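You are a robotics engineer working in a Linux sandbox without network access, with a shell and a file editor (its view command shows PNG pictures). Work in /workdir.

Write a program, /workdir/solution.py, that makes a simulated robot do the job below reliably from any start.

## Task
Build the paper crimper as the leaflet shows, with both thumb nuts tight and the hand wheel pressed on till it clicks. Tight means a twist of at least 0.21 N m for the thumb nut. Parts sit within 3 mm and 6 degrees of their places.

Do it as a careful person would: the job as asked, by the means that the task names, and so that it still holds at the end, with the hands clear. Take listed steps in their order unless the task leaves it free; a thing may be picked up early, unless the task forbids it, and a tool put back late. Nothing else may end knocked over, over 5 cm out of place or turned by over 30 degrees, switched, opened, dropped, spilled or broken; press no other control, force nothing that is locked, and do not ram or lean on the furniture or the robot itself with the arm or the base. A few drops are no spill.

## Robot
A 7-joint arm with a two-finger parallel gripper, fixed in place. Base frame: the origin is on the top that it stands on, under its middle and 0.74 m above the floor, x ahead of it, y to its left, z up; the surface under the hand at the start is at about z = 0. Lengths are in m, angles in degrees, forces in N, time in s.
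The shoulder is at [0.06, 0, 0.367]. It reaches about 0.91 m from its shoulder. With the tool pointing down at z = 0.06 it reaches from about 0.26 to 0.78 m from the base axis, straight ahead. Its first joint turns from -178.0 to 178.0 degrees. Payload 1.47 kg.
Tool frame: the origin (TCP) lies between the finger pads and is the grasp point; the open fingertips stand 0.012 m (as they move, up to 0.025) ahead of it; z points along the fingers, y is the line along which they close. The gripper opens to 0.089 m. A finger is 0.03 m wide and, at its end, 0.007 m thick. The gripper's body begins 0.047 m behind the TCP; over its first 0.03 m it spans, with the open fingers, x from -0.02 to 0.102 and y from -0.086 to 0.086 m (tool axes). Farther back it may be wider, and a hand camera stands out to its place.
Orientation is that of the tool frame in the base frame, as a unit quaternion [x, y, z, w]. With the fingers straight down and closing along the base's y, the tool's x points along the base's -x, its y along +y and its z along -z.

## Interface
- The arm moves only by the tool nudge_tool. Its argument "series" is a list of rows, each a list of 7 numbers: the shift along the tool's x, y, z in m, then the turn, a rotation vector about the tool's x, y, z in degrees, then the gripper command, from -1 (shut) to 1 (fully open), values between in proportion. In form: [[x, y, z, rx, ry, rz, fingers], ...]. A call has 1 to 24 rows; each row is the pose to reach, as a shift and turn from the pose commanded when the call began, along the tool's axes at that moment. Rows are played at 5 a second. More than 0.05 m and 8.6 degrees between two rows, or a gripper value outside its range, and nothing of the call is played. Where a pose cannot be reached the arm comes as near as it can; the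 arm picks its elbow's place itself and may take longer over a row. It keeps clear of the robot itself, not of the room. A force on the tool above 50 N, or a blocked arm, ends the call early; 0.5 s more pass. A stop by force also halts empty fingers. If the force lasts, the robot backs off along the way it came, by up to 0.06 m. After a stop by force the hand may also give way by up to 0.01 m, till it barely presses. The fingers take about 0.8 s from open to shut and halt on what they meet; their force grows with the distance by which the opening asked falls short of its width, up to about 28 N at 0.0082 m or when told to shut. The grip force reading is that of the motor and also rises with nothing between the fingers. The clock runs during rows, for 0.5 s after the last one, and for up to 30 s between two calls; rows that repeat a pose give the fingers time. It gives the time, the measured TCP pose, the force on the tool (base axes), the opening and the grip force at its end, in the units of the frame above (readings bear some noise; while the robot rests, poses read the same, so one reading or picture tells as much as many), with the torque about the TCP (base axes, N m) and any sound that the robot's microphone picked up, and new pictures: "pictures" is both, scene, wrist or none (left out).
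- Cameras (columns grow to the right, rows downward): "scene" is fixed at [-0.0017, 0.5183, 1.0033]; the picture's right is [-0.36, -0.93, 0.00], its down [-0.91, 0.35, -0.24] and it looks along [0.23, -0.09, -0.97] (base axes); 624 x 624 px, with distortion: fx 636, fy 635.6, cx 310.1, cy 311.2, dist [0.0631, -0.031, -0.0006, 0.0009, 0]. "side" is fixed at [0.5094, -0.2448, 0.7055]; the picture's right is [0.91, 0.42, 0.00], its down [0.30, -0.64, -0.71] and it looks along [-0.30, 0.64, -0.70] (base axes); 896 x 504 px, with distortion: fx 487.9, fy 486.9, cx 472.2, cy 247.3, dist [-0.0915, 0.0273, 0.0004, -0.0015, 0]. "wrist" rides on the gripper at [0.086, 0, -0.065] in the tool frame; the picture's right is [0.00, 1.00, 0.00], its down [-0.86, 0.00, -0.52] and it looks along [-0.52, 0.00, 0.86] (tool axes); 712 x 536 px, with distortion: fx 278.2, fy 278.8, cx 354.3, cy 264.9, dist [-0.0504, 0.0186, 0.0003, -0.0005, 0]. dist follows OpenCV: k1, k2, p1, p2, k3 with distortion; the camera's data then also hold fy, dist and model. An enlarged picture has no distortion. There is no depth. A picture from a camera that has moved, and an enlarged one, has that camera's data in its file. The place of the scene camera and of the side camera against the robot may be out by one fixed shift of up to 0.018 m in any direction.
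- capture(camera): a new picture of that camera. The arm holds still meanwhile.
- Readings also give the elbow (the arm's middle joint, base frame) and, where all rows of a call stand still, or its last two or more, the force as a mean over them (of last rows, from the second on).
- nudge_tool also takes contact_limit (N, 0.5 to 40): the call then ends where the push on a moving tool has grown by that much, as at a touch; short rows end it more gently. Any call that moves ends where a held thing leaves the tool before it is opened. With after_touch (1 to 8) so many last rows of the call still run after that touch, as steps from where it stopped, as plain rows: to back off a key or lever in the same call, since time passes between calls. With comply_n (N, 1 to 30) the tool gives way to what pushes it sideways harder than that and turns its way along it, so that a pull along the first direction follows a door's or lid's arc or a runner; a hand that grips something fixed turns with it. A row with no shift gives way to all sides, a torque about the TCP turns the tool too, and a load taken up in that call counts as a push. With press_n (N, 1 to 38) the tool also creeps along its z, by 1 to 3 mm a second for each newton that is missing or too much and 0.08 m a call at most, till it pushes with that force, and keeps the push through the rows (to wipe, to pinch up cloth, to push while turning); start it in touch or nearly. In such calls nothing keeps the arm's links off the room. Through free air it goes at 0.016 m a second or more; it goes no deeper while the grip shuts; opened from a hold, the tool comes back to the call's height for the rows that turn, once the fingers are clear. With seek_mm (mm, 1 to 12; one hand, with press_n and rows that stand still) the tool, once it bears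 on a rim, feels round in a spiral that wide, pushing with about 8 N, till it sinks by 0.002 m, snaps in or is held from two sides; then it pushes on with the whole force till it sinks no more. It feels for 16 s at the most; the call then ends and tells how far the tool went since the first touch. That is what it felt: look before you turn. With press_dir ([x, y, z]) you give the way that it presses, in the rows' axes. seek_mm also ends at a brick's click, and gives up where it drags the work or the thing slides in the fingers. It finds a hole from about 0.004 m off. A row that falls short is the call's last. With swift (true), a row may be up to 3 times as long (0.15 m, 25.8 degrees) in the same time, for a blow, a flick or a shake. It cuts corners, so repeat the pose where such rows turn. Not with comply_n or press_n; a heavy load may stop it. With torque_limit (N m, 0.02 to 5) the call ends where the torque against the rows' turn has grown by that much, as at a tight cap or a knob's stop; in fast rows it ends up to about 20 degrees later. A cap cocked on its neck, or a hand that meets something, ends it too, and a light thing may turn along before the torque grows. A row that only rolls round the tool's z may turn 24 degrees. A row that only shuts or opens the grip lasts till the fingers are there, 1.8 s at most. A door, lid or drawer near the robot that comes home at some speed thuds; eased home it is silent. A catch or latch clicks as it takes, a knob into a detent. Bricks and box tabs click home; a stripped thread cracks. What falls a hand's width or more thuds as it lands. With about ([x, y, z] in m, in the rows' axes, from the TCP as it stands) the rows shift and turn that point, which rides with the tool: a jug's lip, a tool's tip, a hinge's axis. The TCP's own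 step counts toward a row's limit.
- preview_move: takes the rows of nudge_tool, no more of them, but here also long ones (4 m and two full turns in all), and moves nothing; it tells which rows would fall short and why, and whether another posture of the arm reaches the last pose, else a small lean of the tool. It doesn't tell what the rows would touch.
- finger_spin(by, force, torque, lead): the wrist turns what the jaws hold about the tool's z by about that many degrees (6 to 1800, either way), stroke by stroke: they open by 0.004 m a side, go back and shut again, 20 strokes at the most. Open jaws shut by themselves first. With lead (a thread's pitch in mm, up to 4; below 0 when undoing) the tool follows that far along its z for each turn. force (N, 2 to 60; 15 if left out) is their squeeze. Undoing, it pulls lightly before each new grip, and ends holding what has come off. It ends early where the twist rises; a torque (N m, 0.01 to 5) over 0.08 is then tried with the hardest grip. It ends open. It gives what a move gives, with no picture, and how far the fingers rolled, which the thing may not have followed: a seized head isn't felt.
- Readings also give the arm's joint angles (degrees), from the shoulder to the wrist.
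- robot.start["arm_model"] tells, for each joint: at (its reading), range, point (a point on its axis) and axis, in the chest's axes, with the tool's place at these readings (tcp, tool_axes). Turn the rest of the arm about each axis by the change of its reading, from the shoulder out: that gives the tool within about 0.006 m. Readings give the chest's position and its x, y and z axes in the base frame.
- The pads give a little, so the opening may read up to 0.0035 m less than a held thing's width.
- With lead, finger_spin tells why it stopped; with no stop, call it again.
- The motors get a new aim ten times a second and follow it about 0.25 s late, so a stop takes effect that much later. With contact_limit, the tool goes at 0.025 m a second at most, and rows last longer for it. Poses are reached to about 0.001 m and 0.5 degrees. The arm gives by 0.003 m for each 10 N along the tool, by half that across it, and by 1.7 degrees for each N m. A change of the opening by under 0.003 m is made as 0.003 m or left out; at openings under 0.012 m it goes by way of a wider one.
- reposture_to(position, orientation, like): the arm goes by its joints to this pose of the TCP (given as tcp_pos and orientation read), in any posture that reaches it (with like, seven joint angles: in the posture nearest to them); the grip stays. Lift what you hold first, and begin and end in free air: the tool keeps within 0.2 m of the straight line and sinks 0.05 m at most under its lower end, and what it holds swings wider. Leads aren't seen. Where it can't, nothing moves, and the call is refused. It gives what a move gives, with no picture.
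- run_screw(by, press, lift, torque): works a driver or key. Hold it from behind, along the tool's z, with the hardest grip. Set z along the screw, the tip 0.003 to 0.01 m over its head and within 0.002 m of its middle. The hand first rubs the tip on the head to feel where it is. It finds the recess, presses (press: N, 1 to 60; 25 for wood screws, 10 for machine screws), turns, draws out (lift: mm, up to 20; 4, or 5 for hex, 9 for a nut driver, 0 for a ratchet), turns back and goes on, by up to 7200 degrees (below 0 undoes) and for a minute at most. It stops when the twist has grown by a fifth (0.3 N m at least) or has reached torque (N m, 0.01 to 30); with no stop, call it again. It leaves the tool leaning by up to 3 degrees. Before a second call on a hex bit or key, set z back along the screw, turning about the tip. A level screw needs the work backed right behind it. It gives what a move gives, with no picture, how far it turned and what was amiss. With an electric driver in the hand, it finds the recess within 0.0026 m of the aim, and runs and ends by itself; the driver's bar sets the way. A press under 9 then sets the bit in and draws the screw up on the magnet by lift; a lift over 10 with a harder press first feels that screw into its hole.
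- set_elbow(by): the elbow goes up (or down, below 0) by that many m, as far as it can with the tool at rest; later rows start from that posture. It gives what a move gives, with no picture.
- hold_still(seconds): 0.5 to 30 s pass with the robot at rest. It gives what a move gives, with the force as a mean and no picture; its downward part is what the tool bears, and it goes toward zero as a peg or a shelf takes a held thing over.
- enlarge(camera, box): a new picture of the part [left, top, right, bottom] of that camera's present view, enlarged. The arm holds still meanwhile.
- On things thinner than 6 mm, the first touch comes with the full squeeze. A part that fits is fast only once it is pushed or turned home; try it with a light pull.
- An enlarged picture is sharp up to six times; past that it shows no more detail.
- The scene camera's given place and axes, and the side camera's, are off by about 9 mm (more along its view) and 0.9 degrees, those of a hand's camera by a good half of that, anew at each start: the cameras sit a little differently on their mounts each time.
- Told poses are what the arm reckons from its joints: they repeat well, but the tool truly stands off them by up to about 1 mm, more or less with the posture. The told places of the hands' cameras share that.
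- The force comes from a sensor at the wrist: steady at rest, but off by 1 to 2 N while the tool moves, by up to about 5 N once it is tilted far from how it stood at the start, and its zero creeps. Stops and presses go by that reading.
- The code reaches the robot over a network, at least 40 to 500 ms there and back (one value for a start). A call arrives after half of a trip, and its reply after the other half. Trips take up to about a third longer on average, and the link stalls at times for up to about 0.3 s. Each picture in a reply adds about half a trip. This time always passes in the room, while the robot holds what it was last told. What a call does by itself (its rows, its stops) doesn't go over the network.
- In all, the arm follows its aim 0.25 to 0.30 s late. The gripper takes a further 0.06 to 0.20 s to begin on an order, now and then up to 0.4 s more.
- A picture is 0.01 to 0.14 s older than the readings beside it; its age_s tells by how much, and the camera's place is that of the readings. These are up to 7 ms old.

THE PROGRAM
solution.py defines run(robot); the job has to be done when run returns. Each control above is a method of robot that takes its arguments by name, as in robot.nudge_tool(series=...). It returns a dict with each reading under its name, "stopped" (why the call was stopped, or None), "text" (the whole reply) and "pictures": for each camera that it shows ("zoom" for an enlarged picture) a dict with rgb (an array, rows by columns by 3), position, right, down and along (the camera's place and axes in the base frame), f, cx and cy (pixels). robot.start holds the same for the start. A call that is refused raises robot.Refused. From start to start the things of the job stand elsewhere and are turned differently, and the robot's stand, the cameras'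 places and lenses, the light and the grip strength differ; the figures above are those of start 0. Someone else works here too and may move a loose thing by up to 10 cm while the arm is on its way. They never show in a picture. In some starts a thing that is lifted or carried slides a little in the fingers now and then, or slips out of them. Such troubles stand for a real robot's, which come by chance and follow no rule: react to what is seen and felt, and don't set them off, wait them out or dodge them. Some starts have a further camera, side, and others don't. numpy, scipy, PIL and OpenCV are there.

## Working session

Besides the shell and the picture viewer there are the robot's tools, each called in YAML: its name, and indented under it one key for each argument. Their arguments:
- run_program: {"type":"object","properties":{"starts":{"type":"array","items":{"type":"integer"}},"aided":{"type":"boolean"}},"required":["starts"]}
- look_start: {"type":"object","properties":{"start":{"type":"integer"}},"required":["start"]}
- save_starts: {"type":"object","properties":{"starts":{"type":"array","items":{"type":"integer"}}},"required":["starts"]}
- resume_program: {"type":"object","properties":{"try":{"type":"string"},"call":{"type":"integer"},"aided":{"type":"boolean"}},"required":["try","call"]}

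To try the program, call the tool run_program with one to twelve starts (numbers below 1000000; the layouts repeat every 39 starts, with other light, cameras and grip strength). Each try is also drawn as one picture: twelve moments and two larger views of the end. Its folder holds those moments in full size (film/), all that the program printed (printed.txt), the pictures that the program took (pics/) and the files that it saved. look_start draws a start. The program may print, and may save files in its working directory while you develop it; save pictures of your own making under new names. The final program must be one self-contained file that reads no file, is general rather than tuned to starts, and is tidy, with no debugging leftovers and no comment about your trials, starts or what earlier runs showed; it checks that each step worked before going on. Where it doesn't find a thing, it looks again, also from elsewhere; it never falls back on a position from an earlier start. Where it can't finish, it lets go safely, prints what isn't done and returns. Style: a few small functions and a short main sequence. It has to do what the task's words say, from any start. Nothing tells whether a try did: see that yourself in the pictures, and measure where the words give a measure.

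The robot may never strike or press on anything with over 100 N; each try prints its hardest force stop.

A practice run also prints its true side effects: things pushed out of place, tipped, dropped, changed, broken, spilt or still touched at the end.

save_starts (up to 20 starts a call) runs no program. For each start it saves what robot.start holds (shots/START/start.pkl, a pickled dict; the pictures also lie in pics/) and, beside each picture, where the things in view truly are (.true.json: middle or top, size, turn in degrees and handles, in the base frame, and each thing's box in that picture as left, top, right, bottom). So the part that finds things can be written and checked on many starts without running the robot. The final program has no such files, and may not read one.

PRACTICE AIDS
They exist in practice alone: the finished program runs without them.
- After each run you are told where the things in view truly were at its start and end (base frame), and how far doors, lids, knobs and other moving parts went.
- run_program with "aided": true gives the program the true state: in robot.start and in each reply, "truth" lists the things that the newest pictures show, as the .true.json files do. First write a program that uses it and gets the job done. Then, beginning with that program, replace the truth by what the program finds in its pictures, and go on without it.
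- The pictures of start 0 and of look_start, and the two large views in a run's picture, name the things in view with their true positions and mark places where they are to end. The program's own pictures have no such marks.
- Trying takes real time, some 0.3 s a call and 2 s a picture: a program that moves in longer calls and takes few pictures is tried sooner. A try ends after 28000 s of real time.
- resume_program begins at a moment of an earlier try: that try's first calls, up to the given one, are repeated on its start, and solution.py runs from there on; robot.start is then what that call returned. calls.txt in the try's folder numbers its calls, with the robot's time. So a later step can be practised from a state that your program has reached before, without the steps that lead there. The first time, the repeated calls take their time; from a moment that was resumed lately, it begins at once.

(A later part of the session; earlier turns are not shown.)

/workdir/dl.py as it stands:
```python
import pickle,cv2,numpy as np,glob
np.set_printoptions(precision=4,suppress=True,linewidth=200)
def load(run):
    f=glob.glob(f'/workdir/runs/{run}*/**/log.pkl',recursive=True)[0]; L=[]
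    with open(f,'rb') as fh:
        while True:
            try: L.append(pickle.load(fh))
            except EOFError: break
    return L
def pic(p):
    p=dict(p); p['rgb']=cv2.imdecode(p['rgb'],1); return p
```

```bash
cd /workdir; cat src/55_job.py; cat dev.py dv.py dl.py; cat tab.txt
```

```text
# ---------------------------------------------------------------- picking

HAND_ROOM = [Prism(rect(-26, 26, -80, 80), -120, -42), Prism(rect(20, 106, -22, 22), -100, -44),
             Prism(rect(-72, -20, -45, 45), -150, -84), Prism(rect(-20, 20, -55, 55), -42, -8)]


def tilt(tool):
    return np.degrees(np.arccos(np.clip(-tool[2, 2], -1, 1)))


def strain(tool):
    """How badly a tool pose suits the arm."""
    roll, reach = abs(to_polar(tool)[3]), stretch(tool)
    return 100 * (roll > 160) + roll / 100 + 200 * max(0, 0.35 - reach) + 300 * max(0, reach - 0.96) + 5 * reach


def clashes(bench, tool):
    points = apply(inv(tool), np.vstack([apply(T, kind.shape.points) for kind, T in bench.crimper]))
    return any(prism.holds(points).any() for prism in HAND_ROOM)


def choose_grip(bench, step, poses, blocked):
    """Of a part's poses that look alike and of its grips, those that suit the arm and the surroundings best."""
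    def cost(option):
        rank, T, grip = option
        return (strain(T @ grip) + strain(bench.frame @ step.place @ grip) + 0.5 * rank + 0.2 * tilt(T)
                + 100 * clashes(bench, within_reach(T @ grip)) + 30 * hindered(T @ grip, blocked))

    level = [T for T in poses if T[2, 2] > 0.8]
    return min(((rank, T, grip) for T in level for rank, grip in enumerate(step.grips)), key=cost)[1:]


def hindered(tool, blocked):
    """How often the fingers have met something on their way to this pose."""
    return sum(np.allclose(tool[:3, :3], other[:3, :3], atol=0.15) and np.allclose(tool[:3, 3], other[:3, 3], atol=4 * MM)
               for other in blocked)


def grasp(bench, kind, T, grip, width):
    """Come down on a part, looking before and after, and shut the fingers on it."""
    arm, spread = bench.arm, bench.spread(kind) / 2
    arm.asked = width + 14 * MM
    arm.travel(drawn_back(T @ grip, 0.07))
    views = [arm.view(kind.box(T, 1.3))]
    seen, share = identify(views[0], kind, T, spread, bench.crimper)
    if share < SURE or seen[:3, 0] @ T[:3, 0] < 0.8:
        raise Mishap('it is not where it was seen')
    T = seen
    arm.move(drawn_back(T @ grip, 0.05))
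    for _ in range(3):
        goal = within_reach(T @ grip)
        if not arm.feel(goal, 5, 4 * MM) and np.linalg.norm((goal - arm.tool)[:3, 3]) > 4 * MM:
            arm.blocked.append(T @ grip)
            raise Mishap('the fingers met something')
        views.append(arm.view(kind.box(T, 1.3)))
        seen, share = fit(views[-1:], kind, T, spread, bench.crimper)
        if share < SURE - 0.05:
            raise Mishap('it is not where it was seen')
        still = np.linalg.norm((seen - T)[:3, 3]) < 3 * MM
        T = fit(views, kind, seen, spread / 2, bench.crimper)[0] if still else seen
        if np.linalg.norm((within_reach(T @ grip) - arm.tool)[:3, 3]) < 2.5 * MM:
            break
    arm.set_fingers(0)
    if abs(arm.opening - width) > 3.5 * MM:
        raise Mishap('the fingers did not close on it')
    off = inv(arm.tool) @ T @ grip
    arm.load = Load(kind, width, pose(off[:3, 3] * [1, 0, 1], turn_of(off) * Y) @ inv(grip), T)


def set_down(bench, T):
    """Stand the load on the bench in this pose, let go, and look at it."""
    arm = bench.arm
    goal = within_reach(T @ inv(arm.load.held))
    arm.travel(raised(goal, 0.04))
    arm.feel(raised(goal, 4 * MM), 4)
    arm.feel(raised(goal, -3 * MM), 3, 1 * MM)
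    arm.let_go()
    bench.look_near(T[:3, 3])


def tipping_grip(kind, T, heading, pitches):
    """A grip from this heading that goes as deep as it can while the fingertips stay off the bench at
    both pitches, and the width of the part in it."""
    tool = facing_down(apply(T, kind.middle), heading, pitches[0])
    points = apply(inv(tool) @ T, kind.shape.points)
    ups = np.array([[np.sin(p), 0, -np.cos(p)] for p in np.radians(pitches)])
    floors = (points @ ups.T).min(0) + 2.5 * MM

    def depth(x):
        corners = x + HALF_FINGER * MM * np.array([[-1], [1]])
        return min(12 * MM, np.min((floors - corners * ups[:, 0]) / ups[:, 2]))

    x = max(np.arange(-9, 10) * MM, key=lambda x: depth(x) - 0.2 * abs(x))
    width = np.ptp(points[:, 1])
    return inv(T) @ tool @ pose([x, 0, depth(x) - fingertip(width)]), width


def turn_over(bench, kind, T):
    """Bring a fallen part to a free spot on the mat; if it is there, give it a quarter turn towards upright."""
    arm, at = bench.arm, apply(T, kind.middle)
    headings = [yaw_of(T @ turn @ quarter) - 90 for turn in kind.turns
                for quarter in (pose(), pose(turn=Z * 90), pose(turn=Z * 180), pose(turn=-Z * 90))
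                if abs((T @ turn @ quarter)[2, 0]) < 0.3 and np.abs(quarter[:3, 0]) @ kind.size < 0.07]

    def tipped(heading, angle):
        return pose(turn=facing_down(at, heading)[:3, 1] * angle) @ pose(turn=turn_of(T))

    def cost(heading, pitch):
        tool = facing_down(at + 20 * MM * Z, heading, pitch)
        return strain(tool) + 100 * clashes(bench, tool)

    righting = [h for h in headings if kind.uprightness(tipped(h, 90)) > kind.uprightness(T) + 0.5]
    if not righting:
        raise Mishap('it lies so that it cannot be stood up')
    heading = min(righting, key=lambda h: cost(h, -20))
    if bench.spot is not None and np.linalg.norm((at - bench.spot)[:2]) < 0.05 and cost(heading, -20) < 100:
        pitches, taken = (-20, 60), heading
    else:
        look_out, _ = max(bench.survey.values(), key=lambda seen: roomiest(seen[1])[0])
        bench.spot, pitches = roomiest(bench.look_round(look_out))[1], (0, 0)
        taken = min(headings, key=lambda h: cost(h, 0) + 30 * hindered(T @ tipping_grip(kind, T, h, pitches)[0], arm.blocked))
    grasp(bench, kind, T, *tipping_grip(kind, T, taken, pitches))
    arm.move(raised(arm.tool, 0.06))
    away = 125 * np.sign(wrap(bearing(bench.frame[:3, 3]) - bearing(bench.spot))) + bearing(bench.spot)
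    yaw = away - heading if pitches[1] else bearing(bench.spot) + (wrap(away - bearing(bench.spot)) + wrap(taken - heading) * 0) * 0.5 - heading
    set_down(bench, kind.stood(pose(turn=Z * yaw) @ tipped(heading, pitches[1] - pitches[0]), bench.spot))


def fetch(bench, step):
    """Find a part, stand it up if it has fallen over, and lift it."""
    arm, kind = bench.arm, step.kind
    for _ in range(6):
        T = bench.find(kind)
        T = bench.inspect(kind, T) if kind in bench.upset else T
        if kind.uprightness(T) > 0.85:
            grasp(bench, kind, *choose_grip(bench, step, [T @ turn for turn in kind.turns], arm.blocked), step.width)
            return arm.move(raised(arm.tool, 0.06))
        turn_over(bench, kind, T)
    raise Mishap('it would not stand up')


# ---------------------------------------------------------------- fitting

NUDGES = np.array([(0, 0), (0, -0.7), (0, 0.7), (-0.8, 0), (0.8, 0), *ring(1.4, sides=7), *ring(0.6, sides=4, start=45)]) * MM


def follow_load(bench, view):
    """Correct the load's pose in the hand by a view; it may have slid since it was last seen."""
    load = bench.arm.load
    near, far = (fit([view], load.kind, view.tool @ load.held, [slid, 0.3, slid, 0.5, 2 * slid, 0.5],
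                     bench.crimper, view.tool[:3, :3]) for slid in (1.5, 5))
    T, share = far if far[1] > near[1] + 0.08 else near
    if share > SURE - 0.15:
        load.held = inv(view.tool) @ T


def tool_at(bench, step, short, nudge=(0, 0)):
    """The tool pose that holds the load so far short of its place, and nudged across its way."""
    way = unit(step.entry)
    shift = short * way + nudge[0] * np.cross(Y, way) + nudge[1] * Y
    return bench.frame @ pose(shift) @ step.place @ inv(bench.arm.load.held)


def short_of(bench, step, held):
    """How far a part so held stands from its place, along its way in."""
    return dot(apply(inv(bench.frame), (bench.arm.tool @ held)[:3, 3]) - step.place[:3, 3], unit(step.entry))


def backed_out(bench, step, by):
    return pose(bench.frame[:3, :3] @ unit(step.entry) * by) @ bench.arm.tool


def carry(bench, step):
    """Take the load to above its place."""
    arm = bench.arm
    bench.sight_frame(step)
    follow_load(bench, arm.view(step.kind.box(arm.tool @ arm.load.held, 1.5)))
    arm.move(overhead(tool_at(bench, step, np.linalg.norm(step.entry) + 12 * MM)))


def aim(bench, step):
    """Hold the load before its place and look at both."""
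    arm = bench.arm
    arm.move(tool_at(bench, step, np.linalg.norm(step.entry) + 12 * MM))
    T = arm.tool @ arm.load.held
    view = arm.view(np.vstack([step.kind.box(T, 1.2), surroundings(T)]))
    follow_load(bench, view)
    bench.follow_frame(view, 1, [(step.kind, view.tool @ arm.load.held)])


def put_in(bench, step):
    """Feel the load into its place, a little to one side each time that it catches."""
    arm = bench.arm
    for i, nudge in enumerate(NUDGES):
        if i % 4 == 0:
            aim(bench, step)
            short = np.linalg.norm(step.entry) + 1 * MM
        arm.move(tool_at(bench, step, short + 2 * MM, nudge))
        DEV['err']('entry', bench, step, arm.load.held)
        for left, pace in ((4 * MM, 2.5 * MM), (-0.7 * MM, 1 * MM)):
            if short > step.free + left and not arm.feel(tool_at(bench, step, step.free + left, nudge), 7, pace):
                break
        short = short_of(bench, step, arm.load.held)
        DEV['err']('end', bench, step, arm.load.held)
        if short < step.free + 1.8 * MM:
            return
        arm.move(backed_out(bench, step, 2 * MM))
    aim(bench, step)
    raise Mishap('it would not go in')


def tighten(bench, step):
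    """Spin a nut down its stud till it is tight."""
    arm, held = bench.arm, bench.arm.load.held
    arm.load = None
    for _ in range(6):
        arm.call('finger_spin', by=1800, force=20, torque=0.3, lead=1.25)
        DEV['err']('spin', bench, step, held)
        if 'twist' in (arm.now['stopped'] or '') and short_of(bench, step, held) < 2.5 * MM:
            return
    raise Mishap('it would not come tight')


def press_on(bench, step):
    """Push the wheel along its shaft till it clicks. If no click is heard, try it with a light pull."""
    arm = bench.arm
    for beyond in np.array([0, 1.5, 3, 4.5]) * MM:
        arm.feel(backed_out(bench, step, -short_of(bench, step, arm.load.held) - beyond), 18, 1 * MM)
        DEV['err']('press', bench, step, arm.load.held)
        if 'snap' in arm.heard or 'click' in arm.heard:
            return arm.move(backed_out(bench, step, beyond))
    if arm.feel(backed_out(bench, step, 10 * MM), 4, 1 * MM):
        aim(bench, step)
        raise Mishap('it would not click on')


def do(bench, step, again):
    """Carry out one step of the leaflet and see that it worked. At a second go the part may be in or near its place."""
    arm, kind, off = bench.arm, step.kind, None
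    if again:
        bench.sight_frame(step)
        off = bench.off_place(step, bench.close_up(kind, bench.frame @ step.place, -100), (0, 0.5, 1), 3)
    if off is None:
        fetch(bench, step)
        carry(bench, step)
    elif seated(off) and kind not in (NUT, WHEEL):
        return
    else:
        grasp(bench, kind, *choose_grip(bench, step, [bench.frame @ step.place @ off], arm.blocked), step.width)
    arm.heard = ''
    if off is None or short_of(bench, step, arm.load.held) > step.free + 1.8 * MM:
        put_in(bench, step)
    if kind is NUT:
        tighten(bench, step)
    if kind is WHEEL:
        press_on(bench, step)
    arm.let_go()
    if not bench.sits(step):
        raise Mishap('it does not sit in its place')


def recover(bench, kind, mishap):
    """Put back what is held, get the fingers clear, and look where a part has fallen."""
    arm = bench.arm
    if arm.load:
        set_down(bench, arm.load.source)
    else:
        arm.let_go()
    if isinstance(mishap, Slip):
        bench.look_near(arm.tool[:3, 3])
    bench.upset |= {kind} - {FRAME}


def persist(bench, kind, action):
    """Try an action a few times. Gives the last mishap, or None when it has worked."""
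    trouble = None
    for _ in range(6):
        try:
            if trouble:
                recover(bench, kind, trouble)
            return action(trouble is not None)
        except Mishap as mishap:
            trouble = mishap
            print('MISHAP', mishap)
    return trouble


def run(robot):
    bench = Bench(Arm(robot))
    persist(bench, FRAME, lambda again: bench.measure_frame())
    for step in STEPS:
        DEV['state'](bench, step)
        trouble = persist(bench, step.kind, functools.partial(do, bench, step))
        if trouble:
            DEV['say'](f'Not done: the {step.kind.name}, as {trouble}, and all that follows it.')
            recover(bench, step.kind, trouble)
            break
        bench.done.append(step)
    bench.arm.travel(look_outs(0)[0])


# ================================================================ dev only
import pickle, time as _time, os, builtins, traceback
from PIL import Image
np.set_printoptions(precision=2, suppress=True, linewidth=200)
def print(*a):
    with open('dev.txt','a') as fh: builtins.print(*a,file=fh)
class Logged:
    def __init__(s,robot):
        s._r=robot; s.start=robot.start; s.Refused=robot.Refused; s.n=0; s.truth={}
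        s.write(robot.start,'start',{})
    def write(s,r,name,kw):
        e={k:v for k,v in r.items() if k!='pictures'}
        e['call']=name; e['n']=s.n; e['args']=kw
        e['pictures']={c:{k:(v if k!='rgb' else cv2.imencode('.jpg',v,[1,96])[1]) for k,v in p.items()} for c,p in (r.get('pictures') or {}).items()}
        with open('log.pkl','ab') as fh: pickle.dump(e,fh)
    def __getattr__(s,name):
        f=getattr(s._r,name)
        def call(**kw):
            r=f(**kw); s.n+=1; DEV['n']=s.n
            s.write(r,name,kw)
            st=r.get('stopped')
            if name=='reposture_to' and r['clock']-DEV.get('t',0)>9: print(f'   [{s.n}] repost t={r["clock"]-DEV.get("t",0):.1f}',np.round(r['joint angles']),np.round(np.array(r['tcp_pos'])-kw['position'],4)*1000)
            DEV['t']=r.get('clock',DEV.get('t',0))
            if st: print(f'   [{s.n}] {name} STOP',st[:24] if 'as much as was asked' in st else st[:200],r.get('contact_force'),r.get('ft_torque'))
            for l in r.get('text','').split('\n'):
                if 'sound' in l or 'heard' in l or 'click' in l or 'thud' in l or 'out of reach' in l: print(f'   [{s.n}] NOTE',l)
            return r
        return call
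DEV={'n':0,'k':0}
def _err(tag,job,step,held):
    e=inv(job.frame@step.place)@job.arm.tool@held; print(f"   [{DEV['n']}] {tag}",e[:3,3]*1000,turn_of(e),job.arm.now['contact_force'],job.arm.opening)
DEV['err']=_err
DEV['say']=lambda t:(builtins.print(t),print(t))
def _state(bench,step):
    print(f"== STEP {len(bench.done)} {step.kind.name} after call {DEV['n']} t={bench.arm.now['clock']}")
    pickle.dump((bench.arm.camera.mount,bench.frame,len(bench.done)),open(f"state{len(bench.done)}.pkl",'wb'))
DEV['state']=_state
_fit=fit
def fit(views,kind,T,spread,others=(),axes=np.eye(3)):
< truncated lines 343-832 >
..., 0.015)}
25 [([0.27, 0.58, 0.012], 180.0, 0), ([0.2, 0.52, 0.012], 180.0, 0)] {(0.028, 0.028, 0.015)}
26 [([0.27, 0.63, 0.012], 180.0, 0), ([0.2, 0.57, 0.012], 180.0, 0)] {(0.028, 0.028, 0.015)}
27 [([0.283, 0.629, 0.012], 177.0, 0), ([0.21, 0.573, 0.012], 177.0, 0)] {(0.028, 0.028, 0.015)}
28 [([0.27, 0.53, 0.012], 180.0, 0), ([0.2, 0.47, 0.012], 180.0, 0)] {(0.028, 0.028, 0.015)}
29 [([0.27, 0.63, 0.012], 180.0, 0), ([0.2, 0.57, 0.012], 180.0, 0)] {(0.028, 0.028, 0.015)}
30 [([0.285, 0.627, 0.012], 179.0, 0), ([0.214, 0.568, 0.012], 179.0, 0)] {(0.028, 0.028, 0.015)}
31 [([0.636, 0.255, 0.012], 135.0, 0), ([0.544, 0.262, 0.012], 135.0, 0)] {(0.028, 0.028, 0.015)}
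32 [([0.281, 0.534, 0.012], 179.0, 0), ([0.209, 0.476, 0.012], 179.0, 0)] {(0.028, 0.028, 0.015)}
33 [([0.27, 0.53, 0.012], 180.0, 0), ([0.2, 0.47, 0.012], 180.0, 0)] {(0.028, 0.028, 0.015)}
34 [([0.275, 0.633, 0.012], 180.0, 0), ([0.205, 0.573, 0.012], 180.0, 0)] {(0.028, 0.028, 0.015)}
35 [([0.27, 0.58, 0.012], 180.0, 0), ([0.2, 0.52, 0.012], 180.0, 0)] {(0.028, 0.028, 0.015)}
36 [([0.27, 0.58, 0.012], -180.0, 0), ([0.2, 0.52, 0.012], -180.0, 0)] {(0.028, 0.028, 0.015)}
37 [([0.262, 0.579, 0.012], 179.0, 0), ([0.191, 0.52, 0.012], 179.0, 0)] {(0.028, 0.028, 0.015)}
38 [([0.27, 0.63, 0.012], 180.0, 0), ([0.2, 0.57, 0.012], 180.0, 0)] {(0.028, 0.028, 0.015)}
39 [([0.27, 0.63, 0.012], 180.0, 0), ([0.2, 0.57, 0.012], 180.0, 0)] {(0.028, 0.028, 0.015)}
== top roller
0 [([0.274, 0.095, 0.022], 180.0, 90)] {(0.036, 0.036, 0.184)}
1 [([0.265, 0.097, 0.022], -179.0, 90)] {(0.036, 0.036, 0.184)}
2 [([0.274, 0.095, 0.022], 180.0, 90)] {(0.036, 0.036, 0.184)}
3 [([0.269, 0.036, 0.022], 179.0, 90)] {(0.036, 0.036, 0.184)}
4 [([0.268, 0.094, 0.022], -179.0, 90)] {(0.036, 0.036, 0.184)}
5 [([0.278, -0.001, 0.022], 179.0, 90)] {(0.036, 0.036, 0.184)}
6 [([0.275, -0.008, 0.022], -180.0, 90)] {(0.036, 0.036, 0.184)}
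7 [([0.274, 0.095, 0.022], 180.0, 90)] {(0.036, 0.036, 0.184)}
8 [([0.254, -0.126, 0.022], 134.0, 90)] {(0.036, 0.036, 0.184)}
9 [([0.267, 0.095, 0.022], 179.0, 90)] {(0.036, 0.036, 0.184)}
10 [([0.274, 0.095, 0.022], 180.0, 90)] {(0.036, 0.036, 0.184)}
11 [([0.274, 0.045, 0.022], 180.0, 90)] {(0.036, 0.036, 0.184)}
12 [([0.274, 0.095, 0.022], 180.0, 90)] {(0.036, 0.036, 0.184)}
13 [([0.274, 0.095, 0.022], 180.0, 90)] {(0.036, 0.036, 0.184)}
14 [([0.275, -0.009, 0.022], 179.0, 90)] {(0.036, 0.036, 0.184)}
15 [([0.274, 0.095, 0.022], 180.0, 90)] {(0.036, 0.036, 0.184)}
16 [([0.274, -0.005, 0.022], 180.0, 90)] {(0.036, 0.036, 0.184)}
17 [([0.27, 0.054, 0.022], -179.0, 90)] {(0.036, 0.036, 0.184)}
18 [([0.274, -0.005, 0.022], 180.0, 90)] {(0.036, 0.036, 0.184)}
19 [([0.271, 0.108, 0.022], 176.0, 90)] {(0.036, 0.036, 0.184)}
20 [([0.267, -0.007, 0.022], 176.0, 90)] {(0.036, 0.036, 0.184)}
21 [([0.274, 0.045, 0.022], 180.0, 90)] {(0.036, 0.036, 0.184)}
22 [([0.263, 0.099, 0.022], 177.0, 90)] {(0.036, 0.036, 0.184)}
23 [([0.279, 0.103, 0.022], 179.0, 90)] {(0.036, 0.036, 0.184)}
24 [([0.271, 0.106, 0.022], -177.0, 90)] {(0.036, 0.036, 0.184)}
25 [([0.265, 0.037, 0.022], -179.0, 90)] {(0.036, 0.036, 0.184)}
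26 [([0.274, 0.095, 0.022], 180.0, 90)] {(0.036, 0.036, 0.184)}
27 [([0.274, 0.095, 0.022], 180.0, 90)] {(0.036, 0.036, 0.184)}
28 [([0.28, -0.005, 0.022], 180.0, 90)] {(0.036, 0.036, 0.184)}
29 [([0.274, 0.095, 0.022], 180.0, 90)] {(0.036, 0.036, 0.184)}
30 [([0.274, 0.096, 0.022], -178.0, 90)] {(0.036, 0.036, 0.184)}
31 [([0.261, -0.127, 0.022], 135.0, 90)] {(0.036, 0.036, 0.184)}
32 [([0.272, -0.003, 0.022], 178.0, 90)] {(0.036, 0.036, 0.184)}
33 [([0.274, -0.005, 0.022], 180.0, 90)] {(0.036, 0.036, 0.184)}
34 [([0.274, 0.095, 0.022], 180.0, 90)] {(0.036, 0.036, 0.184)}
35 [([0.266, 0.04, 0.022], -179.0, 90)] {(0.036, 0.036, 0.184)}
36 [([0.274, 0.045, 0.022], 180.0, 90)] {(0.036, 0.036, 0.184)}
37 [([0.274, 0.045, 0.022], 180.0, 90)] {(0.036, 0.036, 0.184)}
38 [([0.274, 0.095, 0.022], 180.0, 90)] {(0.036, 0.036, 0.184)}
39 [([0.274, 0.095, 0.022], 180.0, 90)] {(0.036, 0.036, 0.184)}
== white spacer
0 [([0.27, 0.69, 0.022], -90.0, 0), ([0.27, 0.57, 0.022], -90.0, 0)] {(0.019, 0.032, 0.036)}
1 [([0.27, 0.69, 0.022], -90.0, 0), ([0.27, 0.57, 0.022], -90.0, 0)] {(0.019, 0.032, 0.036)}
2 [([0.27, 0.687, 0.022], -90.0, 0), ([0.269, 0.567, 0.022], -90.0, 0)] {(0.019, 0.032, 0.036)}
3 [([0.27, 0.64, 0.022], -90.0, 0), ([0.27, 0.52, 0.022], -90.0, 0)] {(0.019, 0.032, 0.036)}
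4 [([0.27, 0.69, 0.022], -90.0, 0), ([0.27, 0.57, 0.022], -90.0, 0)] {(0.019, 0.032, 0.036)}
5 [([0.27, 0.59, 0.022], -90.0, 0), ([0.27, 0.47, 0.022], -90.0, 0)] {(0.019, 0.032, 0.036)}
6 [([0.28, 0.595, 0.022], -90.0, 0), ([0.28, 0.475, 0.022], -90.0, 0)] {(0.019, 0.032, 0.036)}
7 [([0.263, 0.686, 0.022], -89.0, 0), ([0.266, 0.566, 0.022], -89.0, 0)] {(0.019, 0.032, 0.036)}
8 [([0.679, 0.297, 0.022], -135.0, 0), ([0.594, 0.212, 0.022], -135.0, 0)] {(0.019, 0.032, 0.036)}
9 [([0.268, 0.691, 0.022], -90.0, 0), ([0.268, 0.571, 0.022], -90.0, 0)] {(0.019, 0.032, 0.036)}
10 [([0.27, 0.69, 0.022], -90.0, 0), ([0.27, 0.57, 0.022], -90.0, 0)] {(0.019, 0.032, 0.036)}
11 [([0.27, 0.64, 0.022], -90.0, 0), ([0.27, 0.52, 0.022], -90.0, 0)] {(0.019, 0.032, 0.036)}
12 [([0.27, 0.69, 0.022], -90.0, 0), ([0.27, 0.57, 0.022], -90.0, 0)] {(0.019, 0.032, 0.036)}
13 [([0.261, 0.689, 0.022], -88.0, 0), ([0.265, 0.569, 0.022], -88.0, 0)] {(0.019, 0.032, 0.036)}
14 [([0.27, 0.59, 0.022], -90.0, 0), ([0.27, 0.47, 0.022], -90.0, 0)] {(0.019, 0.032, 0.036)}
15 [([0.27, 0.69, 0.022], -90.0, 0), ([0.27, 0.57, 0.022], -90.0, 0)] {(0.019, 0.032, 0.036)}
16 [([0.27, 0.59, 0.022], -90.0, 0), ([0.27, 0.47, 0.022], -90.0, 0)] {(0.019, 0.032, 0.036)}
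17 [([0.27, 0.64, 0.022], -90.0, 0), ([0.27, 0.52, 0.022], -90.0, 0)] {(0.019, 0.032, 0.036)}
18 [([0.263, 0.591, 0.022], -91.0, 0), ([0.261, 0.471, 0.022], -91.0, 0)] {(0.019, 0.032, 0.036)}
19 [([0.27, 0.69, 0.022], -90.0, 0), ([0.27, 0.57, 0.022], -90.0, 0)] {(0.019, 0.032, 0.036)}
20 [([0.27, 0.59, 0.022], -90.0, 0), ([0.27, 0.47, 0.022], -90.0, 0)] {(0.019, 0.032, 0.036)}
21 [([0.27, 0.64, 0.022], -90.0, 0), ([0.27, 0.52, 0.022], -90.0, 0)] {(0.019, 0.032, 0.036)}
22 [([0.27, 0.69, 0.022], -90.0, 0), ([0.27, 0.57, 0.022], -90.0, 0)] {(0.019, 0.032, 0.036)}
23 [([0.27, 0.69, 0.022], -90.0, 0), ([0.27, 0.57, 0.022], -90.0, 0)] {(0.019, 0.032, 0.036)}
24 [([0.27, 0.69, 0.022], -90.0, 0), ([0.27, 0.57, 0.022], -90.0, 0)] {(0.019, 0.032, 0.036)}
25 [([0.27, 0.64, 0.022], -90.0, 0), ([0.27, 0.52, 0.022], -90.0, 0)] {(0.019, 0.032, 0.036)}
26 [([0.27, 0.69, 0.022], -90.0, 0), ([0.27, 0.57, 0.022], -90.0, 0)] {(0.019, 0.032, 0.036)}
27 [([0.286, 0.688, 0.022], -93.0, 0), ([0.279, 0.569, 0.022], -93.0, 0)] {(0.019, 0.032, 0.036)}
28 [([0.27, 0.59, 0.022], -90.0, 0), ([0.27, 0.47, 0.022], -90.0, 0)] {(0.019, 0.032, 0.036)}
29 [([0.27, 0.69, 0.022], -90.0, 0), ([0.27, 0.57, 0.022], -90.0, 0)] {(0.019, 0.032, 0.036)}
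30 [([0.285, 0.687, 0.022], -91.0, 0), ([0.284, 0.567, 0.022], -91.0, 0)] {(0.019, 0.032, 0.036)}
31 [([0.679, 0.297, 0.022], -135.0, 0), ([0.594, 0.212, 0.022], -135.0, 0)] {(0.019, 0.032, 0.036)}
32 [([0.282, 0.594, 0.022], -91.0, 0), ([0.279, 0.474, 0.022], -91.0, 0)] {(0.019, 0.032, 0.036)}
33 [([0.27, 0.59, 0.022], -90.0, 0), ([0.27, 0.47, 0.022], -90.0, 0)] {(0.019, 0.032, 0.036)}
34 [([0.275, 0.693, 0.022], -90.0, 0), ([0.275, 0.573, 0.022], -90.0, 0)] {(0.019, 0.032, 0.036)}
35 [([0.27, 0.64, 0.022], -90.0, 0), ([0.27, 0.52, 0.022], -90.0, 0)] {(0.019, 0.032, 0.036)}
36 [([0.27, 0.64, 0.022], -90.0, 0), ([0.27, 0.52, 0.022], -90.0, 0)] {(0.019, 0.032, 0.036)}
37 [([0.262, 0.639, 0.022], -91.0, 0), ([0.261, 0.519, 0.022], -91.0, 0)] {(0.019, 0.032, 0.036)}
38 [([0.27, 0.69, 0.022], -90.0, 0), ([0.27, 0.57, 0.022], -90.0, 0)] {(0.019, 0.032, 0.036)}
39 [([0.27, 0.69, 0.022], -90.0, 0), ([0.27, 0.57, 0.022], -90.0, 0)] {(0.019, 0.032, 0.036)}
0 [0.0144, 0.4806, 0.3192] ['scene', 'wrist', 'side'] [([-0.0, 0.52, 1.0], 636.0, (624, 624)), ([-0.07, 0.48, 0.38], 278.2, (536, 712)), ([0.51, -0.24, 0.71], 487.9, (504, 896))]
1 [0.1735, 0.3685, 0.29] ['scene', 'wrist', 'side'] [([-0.16, 0.53, 1.36], 825.5, (624, 624)), ([0.09, 0.37, 0.36], 278.2, (536, 712)), ([0.53, -0.23, 0.76], 508.4, (504, 896))]
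2 [0.0528, 0.4963, 0.3346] ['scene', 'wrist', 'side'] [([-0.12, 0.75, 1.33], 798.6, (624, 624)), ([-0.03, 0.5, 0.4], 278.2, (536, 712)), ([0.34, -0.33, 0.68], 479.1, (504, 896))]
3 [0.3965, 0.3577, 0.354] ['scene', 'wrist', 'side'] [([-0.09, 0.33, 1.04], 613.9, (624, 624)), ([0.31, 0.36, 0.42], 278.2, (536, 712)), ([-0.3, 0.8, 0.72], 652.2, (504, 896))]
4 [0.0243, 0.4966, 0.2637] ['scene', 'wrist', 'side'] [([0.05, 0.59, 1.02], 569.9, (624, 624)), ([-0.06, 0.5, 0.33], 278.2, (536, 712)), ([0.24, -0.37, 0.7], 519.1, (504, 896))]
5 [-0.1609, 0.4906, 0.2898] ['scene', 'wrist', 'side'] [([0.01, 0.5, 1.05], 561.6, (624, 624)), ([-0.25, 0.49, 0.36], 278.2, (536, 712)), ([0.49, -0.39, 0.66], 485.6, (504, 896))]
6 [0.4369, 0.1861, 0.2992] ['scene', 'wrist', 'side'] [([-0.05, 0.3, 1.06], 634.4, (624, 624)), ([0.35, 0.19, 0.36], 278.2, (536, 712)), ([0.13, -0.54, 0.62], 558.2, (504, 896))]
7 [0.4002, 0.1408, 0.3183] ['scene', 'wrist', 'side'] [([-0.03, 0.55, 1.05], 578.5, (624, 624)), ([0.31, 0.14, 0.38], 278.2, (536, 712)), ([0.54, 0.79, 0.93], 480.8, (504, 896))]
8 [0.333, 0.1449, 0.327] ['scene', 'wrist', 'side'] [([0.33, 0.27, 1.03], 586.7, (624, 624)), ([0.25, 0.14, 0.39], 278.2, (536, 712)), ([0.9, 0.28, 0.84], 565.1, (504, 896))]
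9 [0.1216, 0.4085, 0.2998] ['scene', 'wrist', 'side'] [([0.23, 0.55, 1.02], 596.1, (624, 624)), ([0.03, 0.41, 0.37], 278.2, (536, 712)), ([-0.28, 0.85, 0.67], 652.2, (504, 896))]
10 [0.1141, 0.4981, 0.354] ['scene', 'wrist', 'side'] [([0.52, 0.42, 1.02], 592.9, (624, 624)), ([0.03, 0.5, 0.42], 278.2, (536, 712)), ([-0.17, 0.6, 1.35], 652.2, (504, 896))]
11 [0.3258, 0.4209, 0.2822] ['scene', 'wrist', 'side'] [([0.06, 0.64, 0.68], 291.1, (624, 624)), ([0.24, 0.42, 0.35], 278.2, (536, 712)), ([-0.04, 0.76, 0.89], 562.3, (504, 896))]
12 [0.2565, 0.3088, 0.347] ['scene', 'wrist', 'side'] [([0.39, 0.62, 1.02], 537.6, (624, 624)), ([0.17, 0.31, 0.41], 278.2, (536, 712)), ([0.03, -0.33, 0.73], 615.1, (504, 896))]
13 [0.4264, 0.3211, 0.3506] ['scene', 'wrist', 'side'] [([-0.12, 0.4, 1.01], 631.9, (624, 624)), ([0.34, 0.32, 0.42], 278.2, (536, 712)), ([0.19, -0.39, 0.69], 538.3, (504, 896))]
14 [0.1341, 0.3538, 0.2985] ['scene', 'wrist', 'side'] [([0.45, 0.37, 0.98], 543.7, (624, 624)), ([0.05, 0.35, 0.36], 278.2, (536, 712)), ([0.09, -0.33, 0.81], 590.8, (504, 896))]
15 [0.2726, 0.28, 0.3574] ['scene', 'wrist', 'side'] [([0.42, 0.48, 1.38], 736.2, (624, 624)), ([0.19, 0.28, 0.42], 278.2, (536, 712)), ([0.03, 0.85, 0.87], 526.3, (504, 896))]
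16 [0.2287, 0.3905, 0.2831] ['scene', 'wrist', 'side'] [([0.43, 0.11, 1.4], 765.0, (624, 624)), ([0.14, 0.39, 0.35], 278.2, (536, 712)), ([0.05, -0.49, 0.68], 555.1, (504, 896))]
17 [0.3305, 0.2343, 0.2665] ['scene', 'wrist', 'side'] [([-0.15, 0.72, 0.88], 691.4, (624, 624)), ([0.25, 0.23, 0.33], 278.2, (536, 712)), ([0.12, -0.76, 0.8], 652.2, (504, 896))]
18 [0.4416, 0.1384, 0.2878] ['scene', 'wrist', 'side'] [([0.04, 0.19, 1.05], 537.4, (624, 624)), ([0.35, 0.14, 0.35], 278.2, (536, 712)), ([-0.09, 0.73, 0.85], 505.5, (504, 896))]
19 [0.3326, 0.3061, 0.2573] ['scene', 'wrist', 'side'] [([-0.14, 0.79, 0.81], 714.6, (624, 624)), ([0.25, 0.31, 0.32], 278.2, (536, 712)), ([0.49, 0.84, 0.81], 552.4, (504, 896))]
20 [0.4299, 0.1743, 0.3017] ['scene', 'wrist', 'side'] [([-0.06, 0.73, 0.86], 650.3, (624, 624)), ([0.34, 0.17, 0.37], 278.2, (536, 712)), ([0.31, -0.39, 0.8], 543.4, (504, 896))]
21 [0.0121, 0.4559, 0.2855] ['scene', 'wrist', 'side'] [([0.39, 0.5, 0.68], 281.3, (624, 624)), ([-0.07, 0.46, 0.35], 278.2, (536, 712)), ([0.08, -0.39, 0.74], 524.1, (504, 896))]
22 [-0.1059, 0.3942, 0.2719] ['scene', 'wrist', 'side'] [([-0.02, 0.64, 1.01], 620.6, (624, 624)), ([-0.19, 0.4, 0.34], 278.2, (536, 712)), ([0.47, -0.25, 0.81], 507.1, (504, 896))]
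23 [-0.0334, 0.4258, 0.2714] ['scene', 'wrist', 'side'] [([-0.01, 0.52, 1.04], 569.4, (624, 624)), ([-0.12, 0.43, 0.34], 278.2, (536, 712)), ([0.36, -0.3, 0.8], 507.5, (504, 896))]
24 [-0.1009, 0.4137, 0.2686] ['scene', 'wrist', 'side'] [([0.02, 0.47, 1.04], 613.2, (624, 624)), ([-0.19, 0.41, 0.33], 278.2, (536, 712)), ([0.51, -0.13, 0.84], 474.0, (504, 896))]
25 [0.2698, 0.2763, 0.3474] ['scene', 'wrist', 'side'] [([0.42, 0.11, 1.0], 539.9, (624, 624)), ([0.18, 0.28, 0.41], 278.2, (536, 712)), ([-0.21, 0.77, 0.76], 592.5, (504, 896))]
26 [0.0261, 0.4014, 0.3432] ['scene', 'wrist', 'side'] [([0.06, 0.6, 0.99], 559.1, (624, 624)), ([-0.06, 0.4, 0.41], 278.2, (536, 712)), ([0.3, -0.34, 0.69], 504.9, (504, 896))]
27 [0.0467, 0.4734, 0.274] ['scene', 'wrist', 'side'] [([0.01, 0.58, 1.03], 599.0, (624, 624)), ([-0.04, 0.47, 0.34], 278.2, (536, 712)), ([0.34, -0.53, 1.07], 652.2, (504, 896))]
28 [0.3061, 0.3951, 0.3294] ['scene', 'wrist', 'side'] [([-0.3, 0.76, 0.72], 733.9, (624, 624)), ([0.22, 0.39, 0.39], 278.2, (536, 712)), ([0.21, -0.47, 0.72], 525.0, (504, 896))]
29 [0.1615, 0.4867, 0.3135] ['scene', 'wrist', 'side'] [([0.01, 0.85, 0.91], 670.9, (624, 624)), ([0.08, 0.49, 0.38], 278.2, (536, 712)), ([0.47, -0.33, 0.71], 520.4, (504, 896))]
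30 [0.4715, 0.2214, 0.2797] ['scene', 'wrist', 'side'] [([-0.01, 0.27, 1.06], 560.7, (624, 624)), ([0.39, 0.22, 0.35], 278.2, (536, 712)), ([0.53, 0.81, 0.91], 482.2, (504, 896))]
31 [0.3269, 0.3709, 0.2935] ['scene', 'wrist', 'side'] [([0.33, 0.39, 1.04], 546.4, (624, 624)), ([0.24, 0.37, 0.36], 278.2, (536, 712)), ([0.02, -0.57, 0.64], 540.2, (504, 896))]
32 [0.205, 0.435, 0.3608] ['scene', 'wrist', 'side'] [([0.48, 0.38, 1.0], 551.4, (624, 624)), ([0.12, 0.44, 0.43], 278.2, (536, 712)), ([0.09, -0.35, 0.8], 496.2, (504, 896))]
33 [0.2329, 0.3836, 0.2763] ['scene', 'wrist', 'side'] [([0.39, 0.49, 0.52], 282.1, (624, 624)), ([0.15, 0.38, 0.34], 278.2, (536, 712)), ([0.53, 0.7, 0.91], 495.9, (504, 896))]
34 [0.4939, 0.2044, 0.2688] ['scene', 'wrist', 'side'] [([0.01, 0.44, 1.05], 631.1, (624, 624)), ([0.41, 0.2, 0.33], 278.2, (536, 712)), ([0.33, -0.37, 0.69], 522.0, (504, 896))]
35 [0.1203, 0.4268, 0.3567] ['scene', 'wrist', 'side'] [([0.43, 0.2, 1.07], 569.5, (624, 624)), ([0.03, 0.43, 0.42], 278.2, (536, 712)), ([-0.03, 0.79, 0.93], 548.7, (504, 896))]
36 [0.4069, 0.2287, 0.336] ['scene', 'wrist', 'side'] [([-0.07, 0.3, 1.02], 582.5, (624, 624)), ([0.32, 0.23, 0.4], 278.2, (536, 712)), ([-0.35, 0.8, 0.62], 652.2, (504, 896))]
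37 [0.3685, 0.1329, 0.2723] ['scene', 'wrist', 'side'] [([-0.1, 0.44, 1.02], 609.9, (624, 624)), ([0.28, 0.13, 0.34], 278.2, (536, 712)), ([0.11, -0.73, 0.87], 652.2, (504, 896))]
38 [0.1336, 0.4653, 0.3275] ['scene', 'wrist', 'side'] [([0.41, 0.49, 1.05], 521.7, (624, 624)), ([0.05, 0.47, 0.39], 278.2, (536, 712)), ([-0.11, 0.5, 1.39], 652.2, (504, 896))]
39 [0.1803, 0.3565, 0.2787] ['scene', 'wrist', 'side'] [([-0.23, 0.48, 1.3], 825.5, (624, 624)), ([0.09, 0.36, 0.34], 278.2, (536, 712)), ([-0.28, 0.75, 0.77], 580.3, (504, 896))]
```

```bash
cd /workdir; sed -n 38,60p dev.py; cat dv.py dl.py; ls; nproc
```

```text
    pickle.dump((bench.arm.camera.mount,bench.frame,len(bench.done)),open(f"state{len(bench.done)}.pkl",'wb'))
DEV['state']=_state
_fit=fit
def fit(views,kind,T,spread,others=(),axes=np.eye(3)):
    T2,share=_fit(views,kind,T,spread,others,axes)
    DEV['k']+=1
    d=np.r_[(apply(T2,kind.middle)-apply(T,kind.middle))@axes*1000,turn_of(T2@inv(T))@axes]
    print(f"   [{DEV['n']}] f {kind.name.split()[1]} {share:.2f} by {d.round(1)} at {(T2[:3,3]*1000).round(1)} {yaw_of(T2):.1f}")
    if DEV.get('last')==(DEV['n'],kind): DEV['k']-=1
    DEV['last']=(DEV['n'],kind)
    v=views[-1]; im=v.rgb.copy()
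    _,uv,n=v.edges(kind,T2,others)
    if len(uv):
        off,found=nearest_edges(v.contrast(uv,n,4))
        for a,o,g in zip(uv,off,found): cv2.circle(im,tuple((a*16).astype(int)),14,(255,255,0) if g and abs(o)<1.5 else (255,0,0),-1,cv2.LINE_AA,4)
    Image.fromarray(im).save(f"fit{DEV['n']:03d}{kind.name.split()[1]}.jpg",quality=80)
    return T2,share
_run=run
def run(robot):
    t0=_time.time()
    try: _run(Logged(robot))
    except Exception: print(traceback.format_exc()); builtins.print(traceback.format_exc()[-300:])
    print('real',_time.time()-t0)
import glob,time,json,sys
for f in sorted(glob.glob('/workdir/src/[1-5]*.py')): exec(open(f).read())
from dl import *
from PIL import Image
KINDS={k.name:k for k in (FRAME,SADDLE,SPACER,KEEPER,DRIVE,TOP,TABLE,BRIDGE,NUT,WHEEL)}
def toolpose(e):
    T=pose(e['tcp_pos']); T[:3,:3]=Rotation.from_quat(e['orientation']).as_matrix(); return T
def loadrun(run):
    L=load(run); cam=Camera(pic(L[0]['pictures']['wrist']),toolpose(L[0])); views=[]; last=None; things={}
    for e in L:
        if 'tcp_pos' in e: last=e
        th=e.get('truth') or []; th=th if isinstance(th,list) else th['things']
        for t in th:
            if t['name'] in KINDS: things[(t['name'],*t['centre'])]=t
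        if 'zoom' in e['pictures']:
            v=View(cam,pic(e['pictures']['zoom']),last['tcp_pos'],last['opening']); v.n=e['n']; views.append(v)
    return L,cam,views,list(things.values())
def tpose(t):
    k=KINDS[t['name']]; yaw=t['yaw']+(90 if k in (DRIVE,TOP,WHEEL) else 0)
    return k,pose(t['centre'],Z*yaw)@pose(-(k.corners.mean(0))+(Z*.001 if k is FRAME else 0))
def calrun(run):
    L,cam,views,things=loadrun(run)
    cam.mount,frame,_=pickle.load(open(f'runs/{run}/state0.pkl','rb'))
    return L,cam,{v.n:v for v in views},things,frame
import pickle,cv2,numpy as np,glob
np.set_printoptions(precision=4,suppress=True,linewidth=200)
def load(run):
    f=glob.glob(f'/workdir/runs/{run}*/**/log.pkl',recursive=True)[0]; L=[]
    with open(f,'rb') as fh:
        while True:
            try: L.append(pickle.load(fh))
            except EOFError: break
    return L
def pic(p):
    p=dict(p); p['rgb']=cv2.imdecode(p['rgb'],1); return p
dev.py
devlog.py
dl.py
dv.py
frame0.pkl
frame1.pkl
lib.py
m2.py
m3.py
m4.py
m5.py
m_frame.py
meas.py
mont.py
mounts.pkl
ortho.py
pics
runs
shots
solution.py
src
start0
t_a.py
t_b.py
t_b2.py
t_col.py
t_det.py
t_det2.py
t_ex.py
t_fit.py
t_w.py
tab.py
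tab.txt
x1.py
x2.py
x3.py
x4.py
2
```

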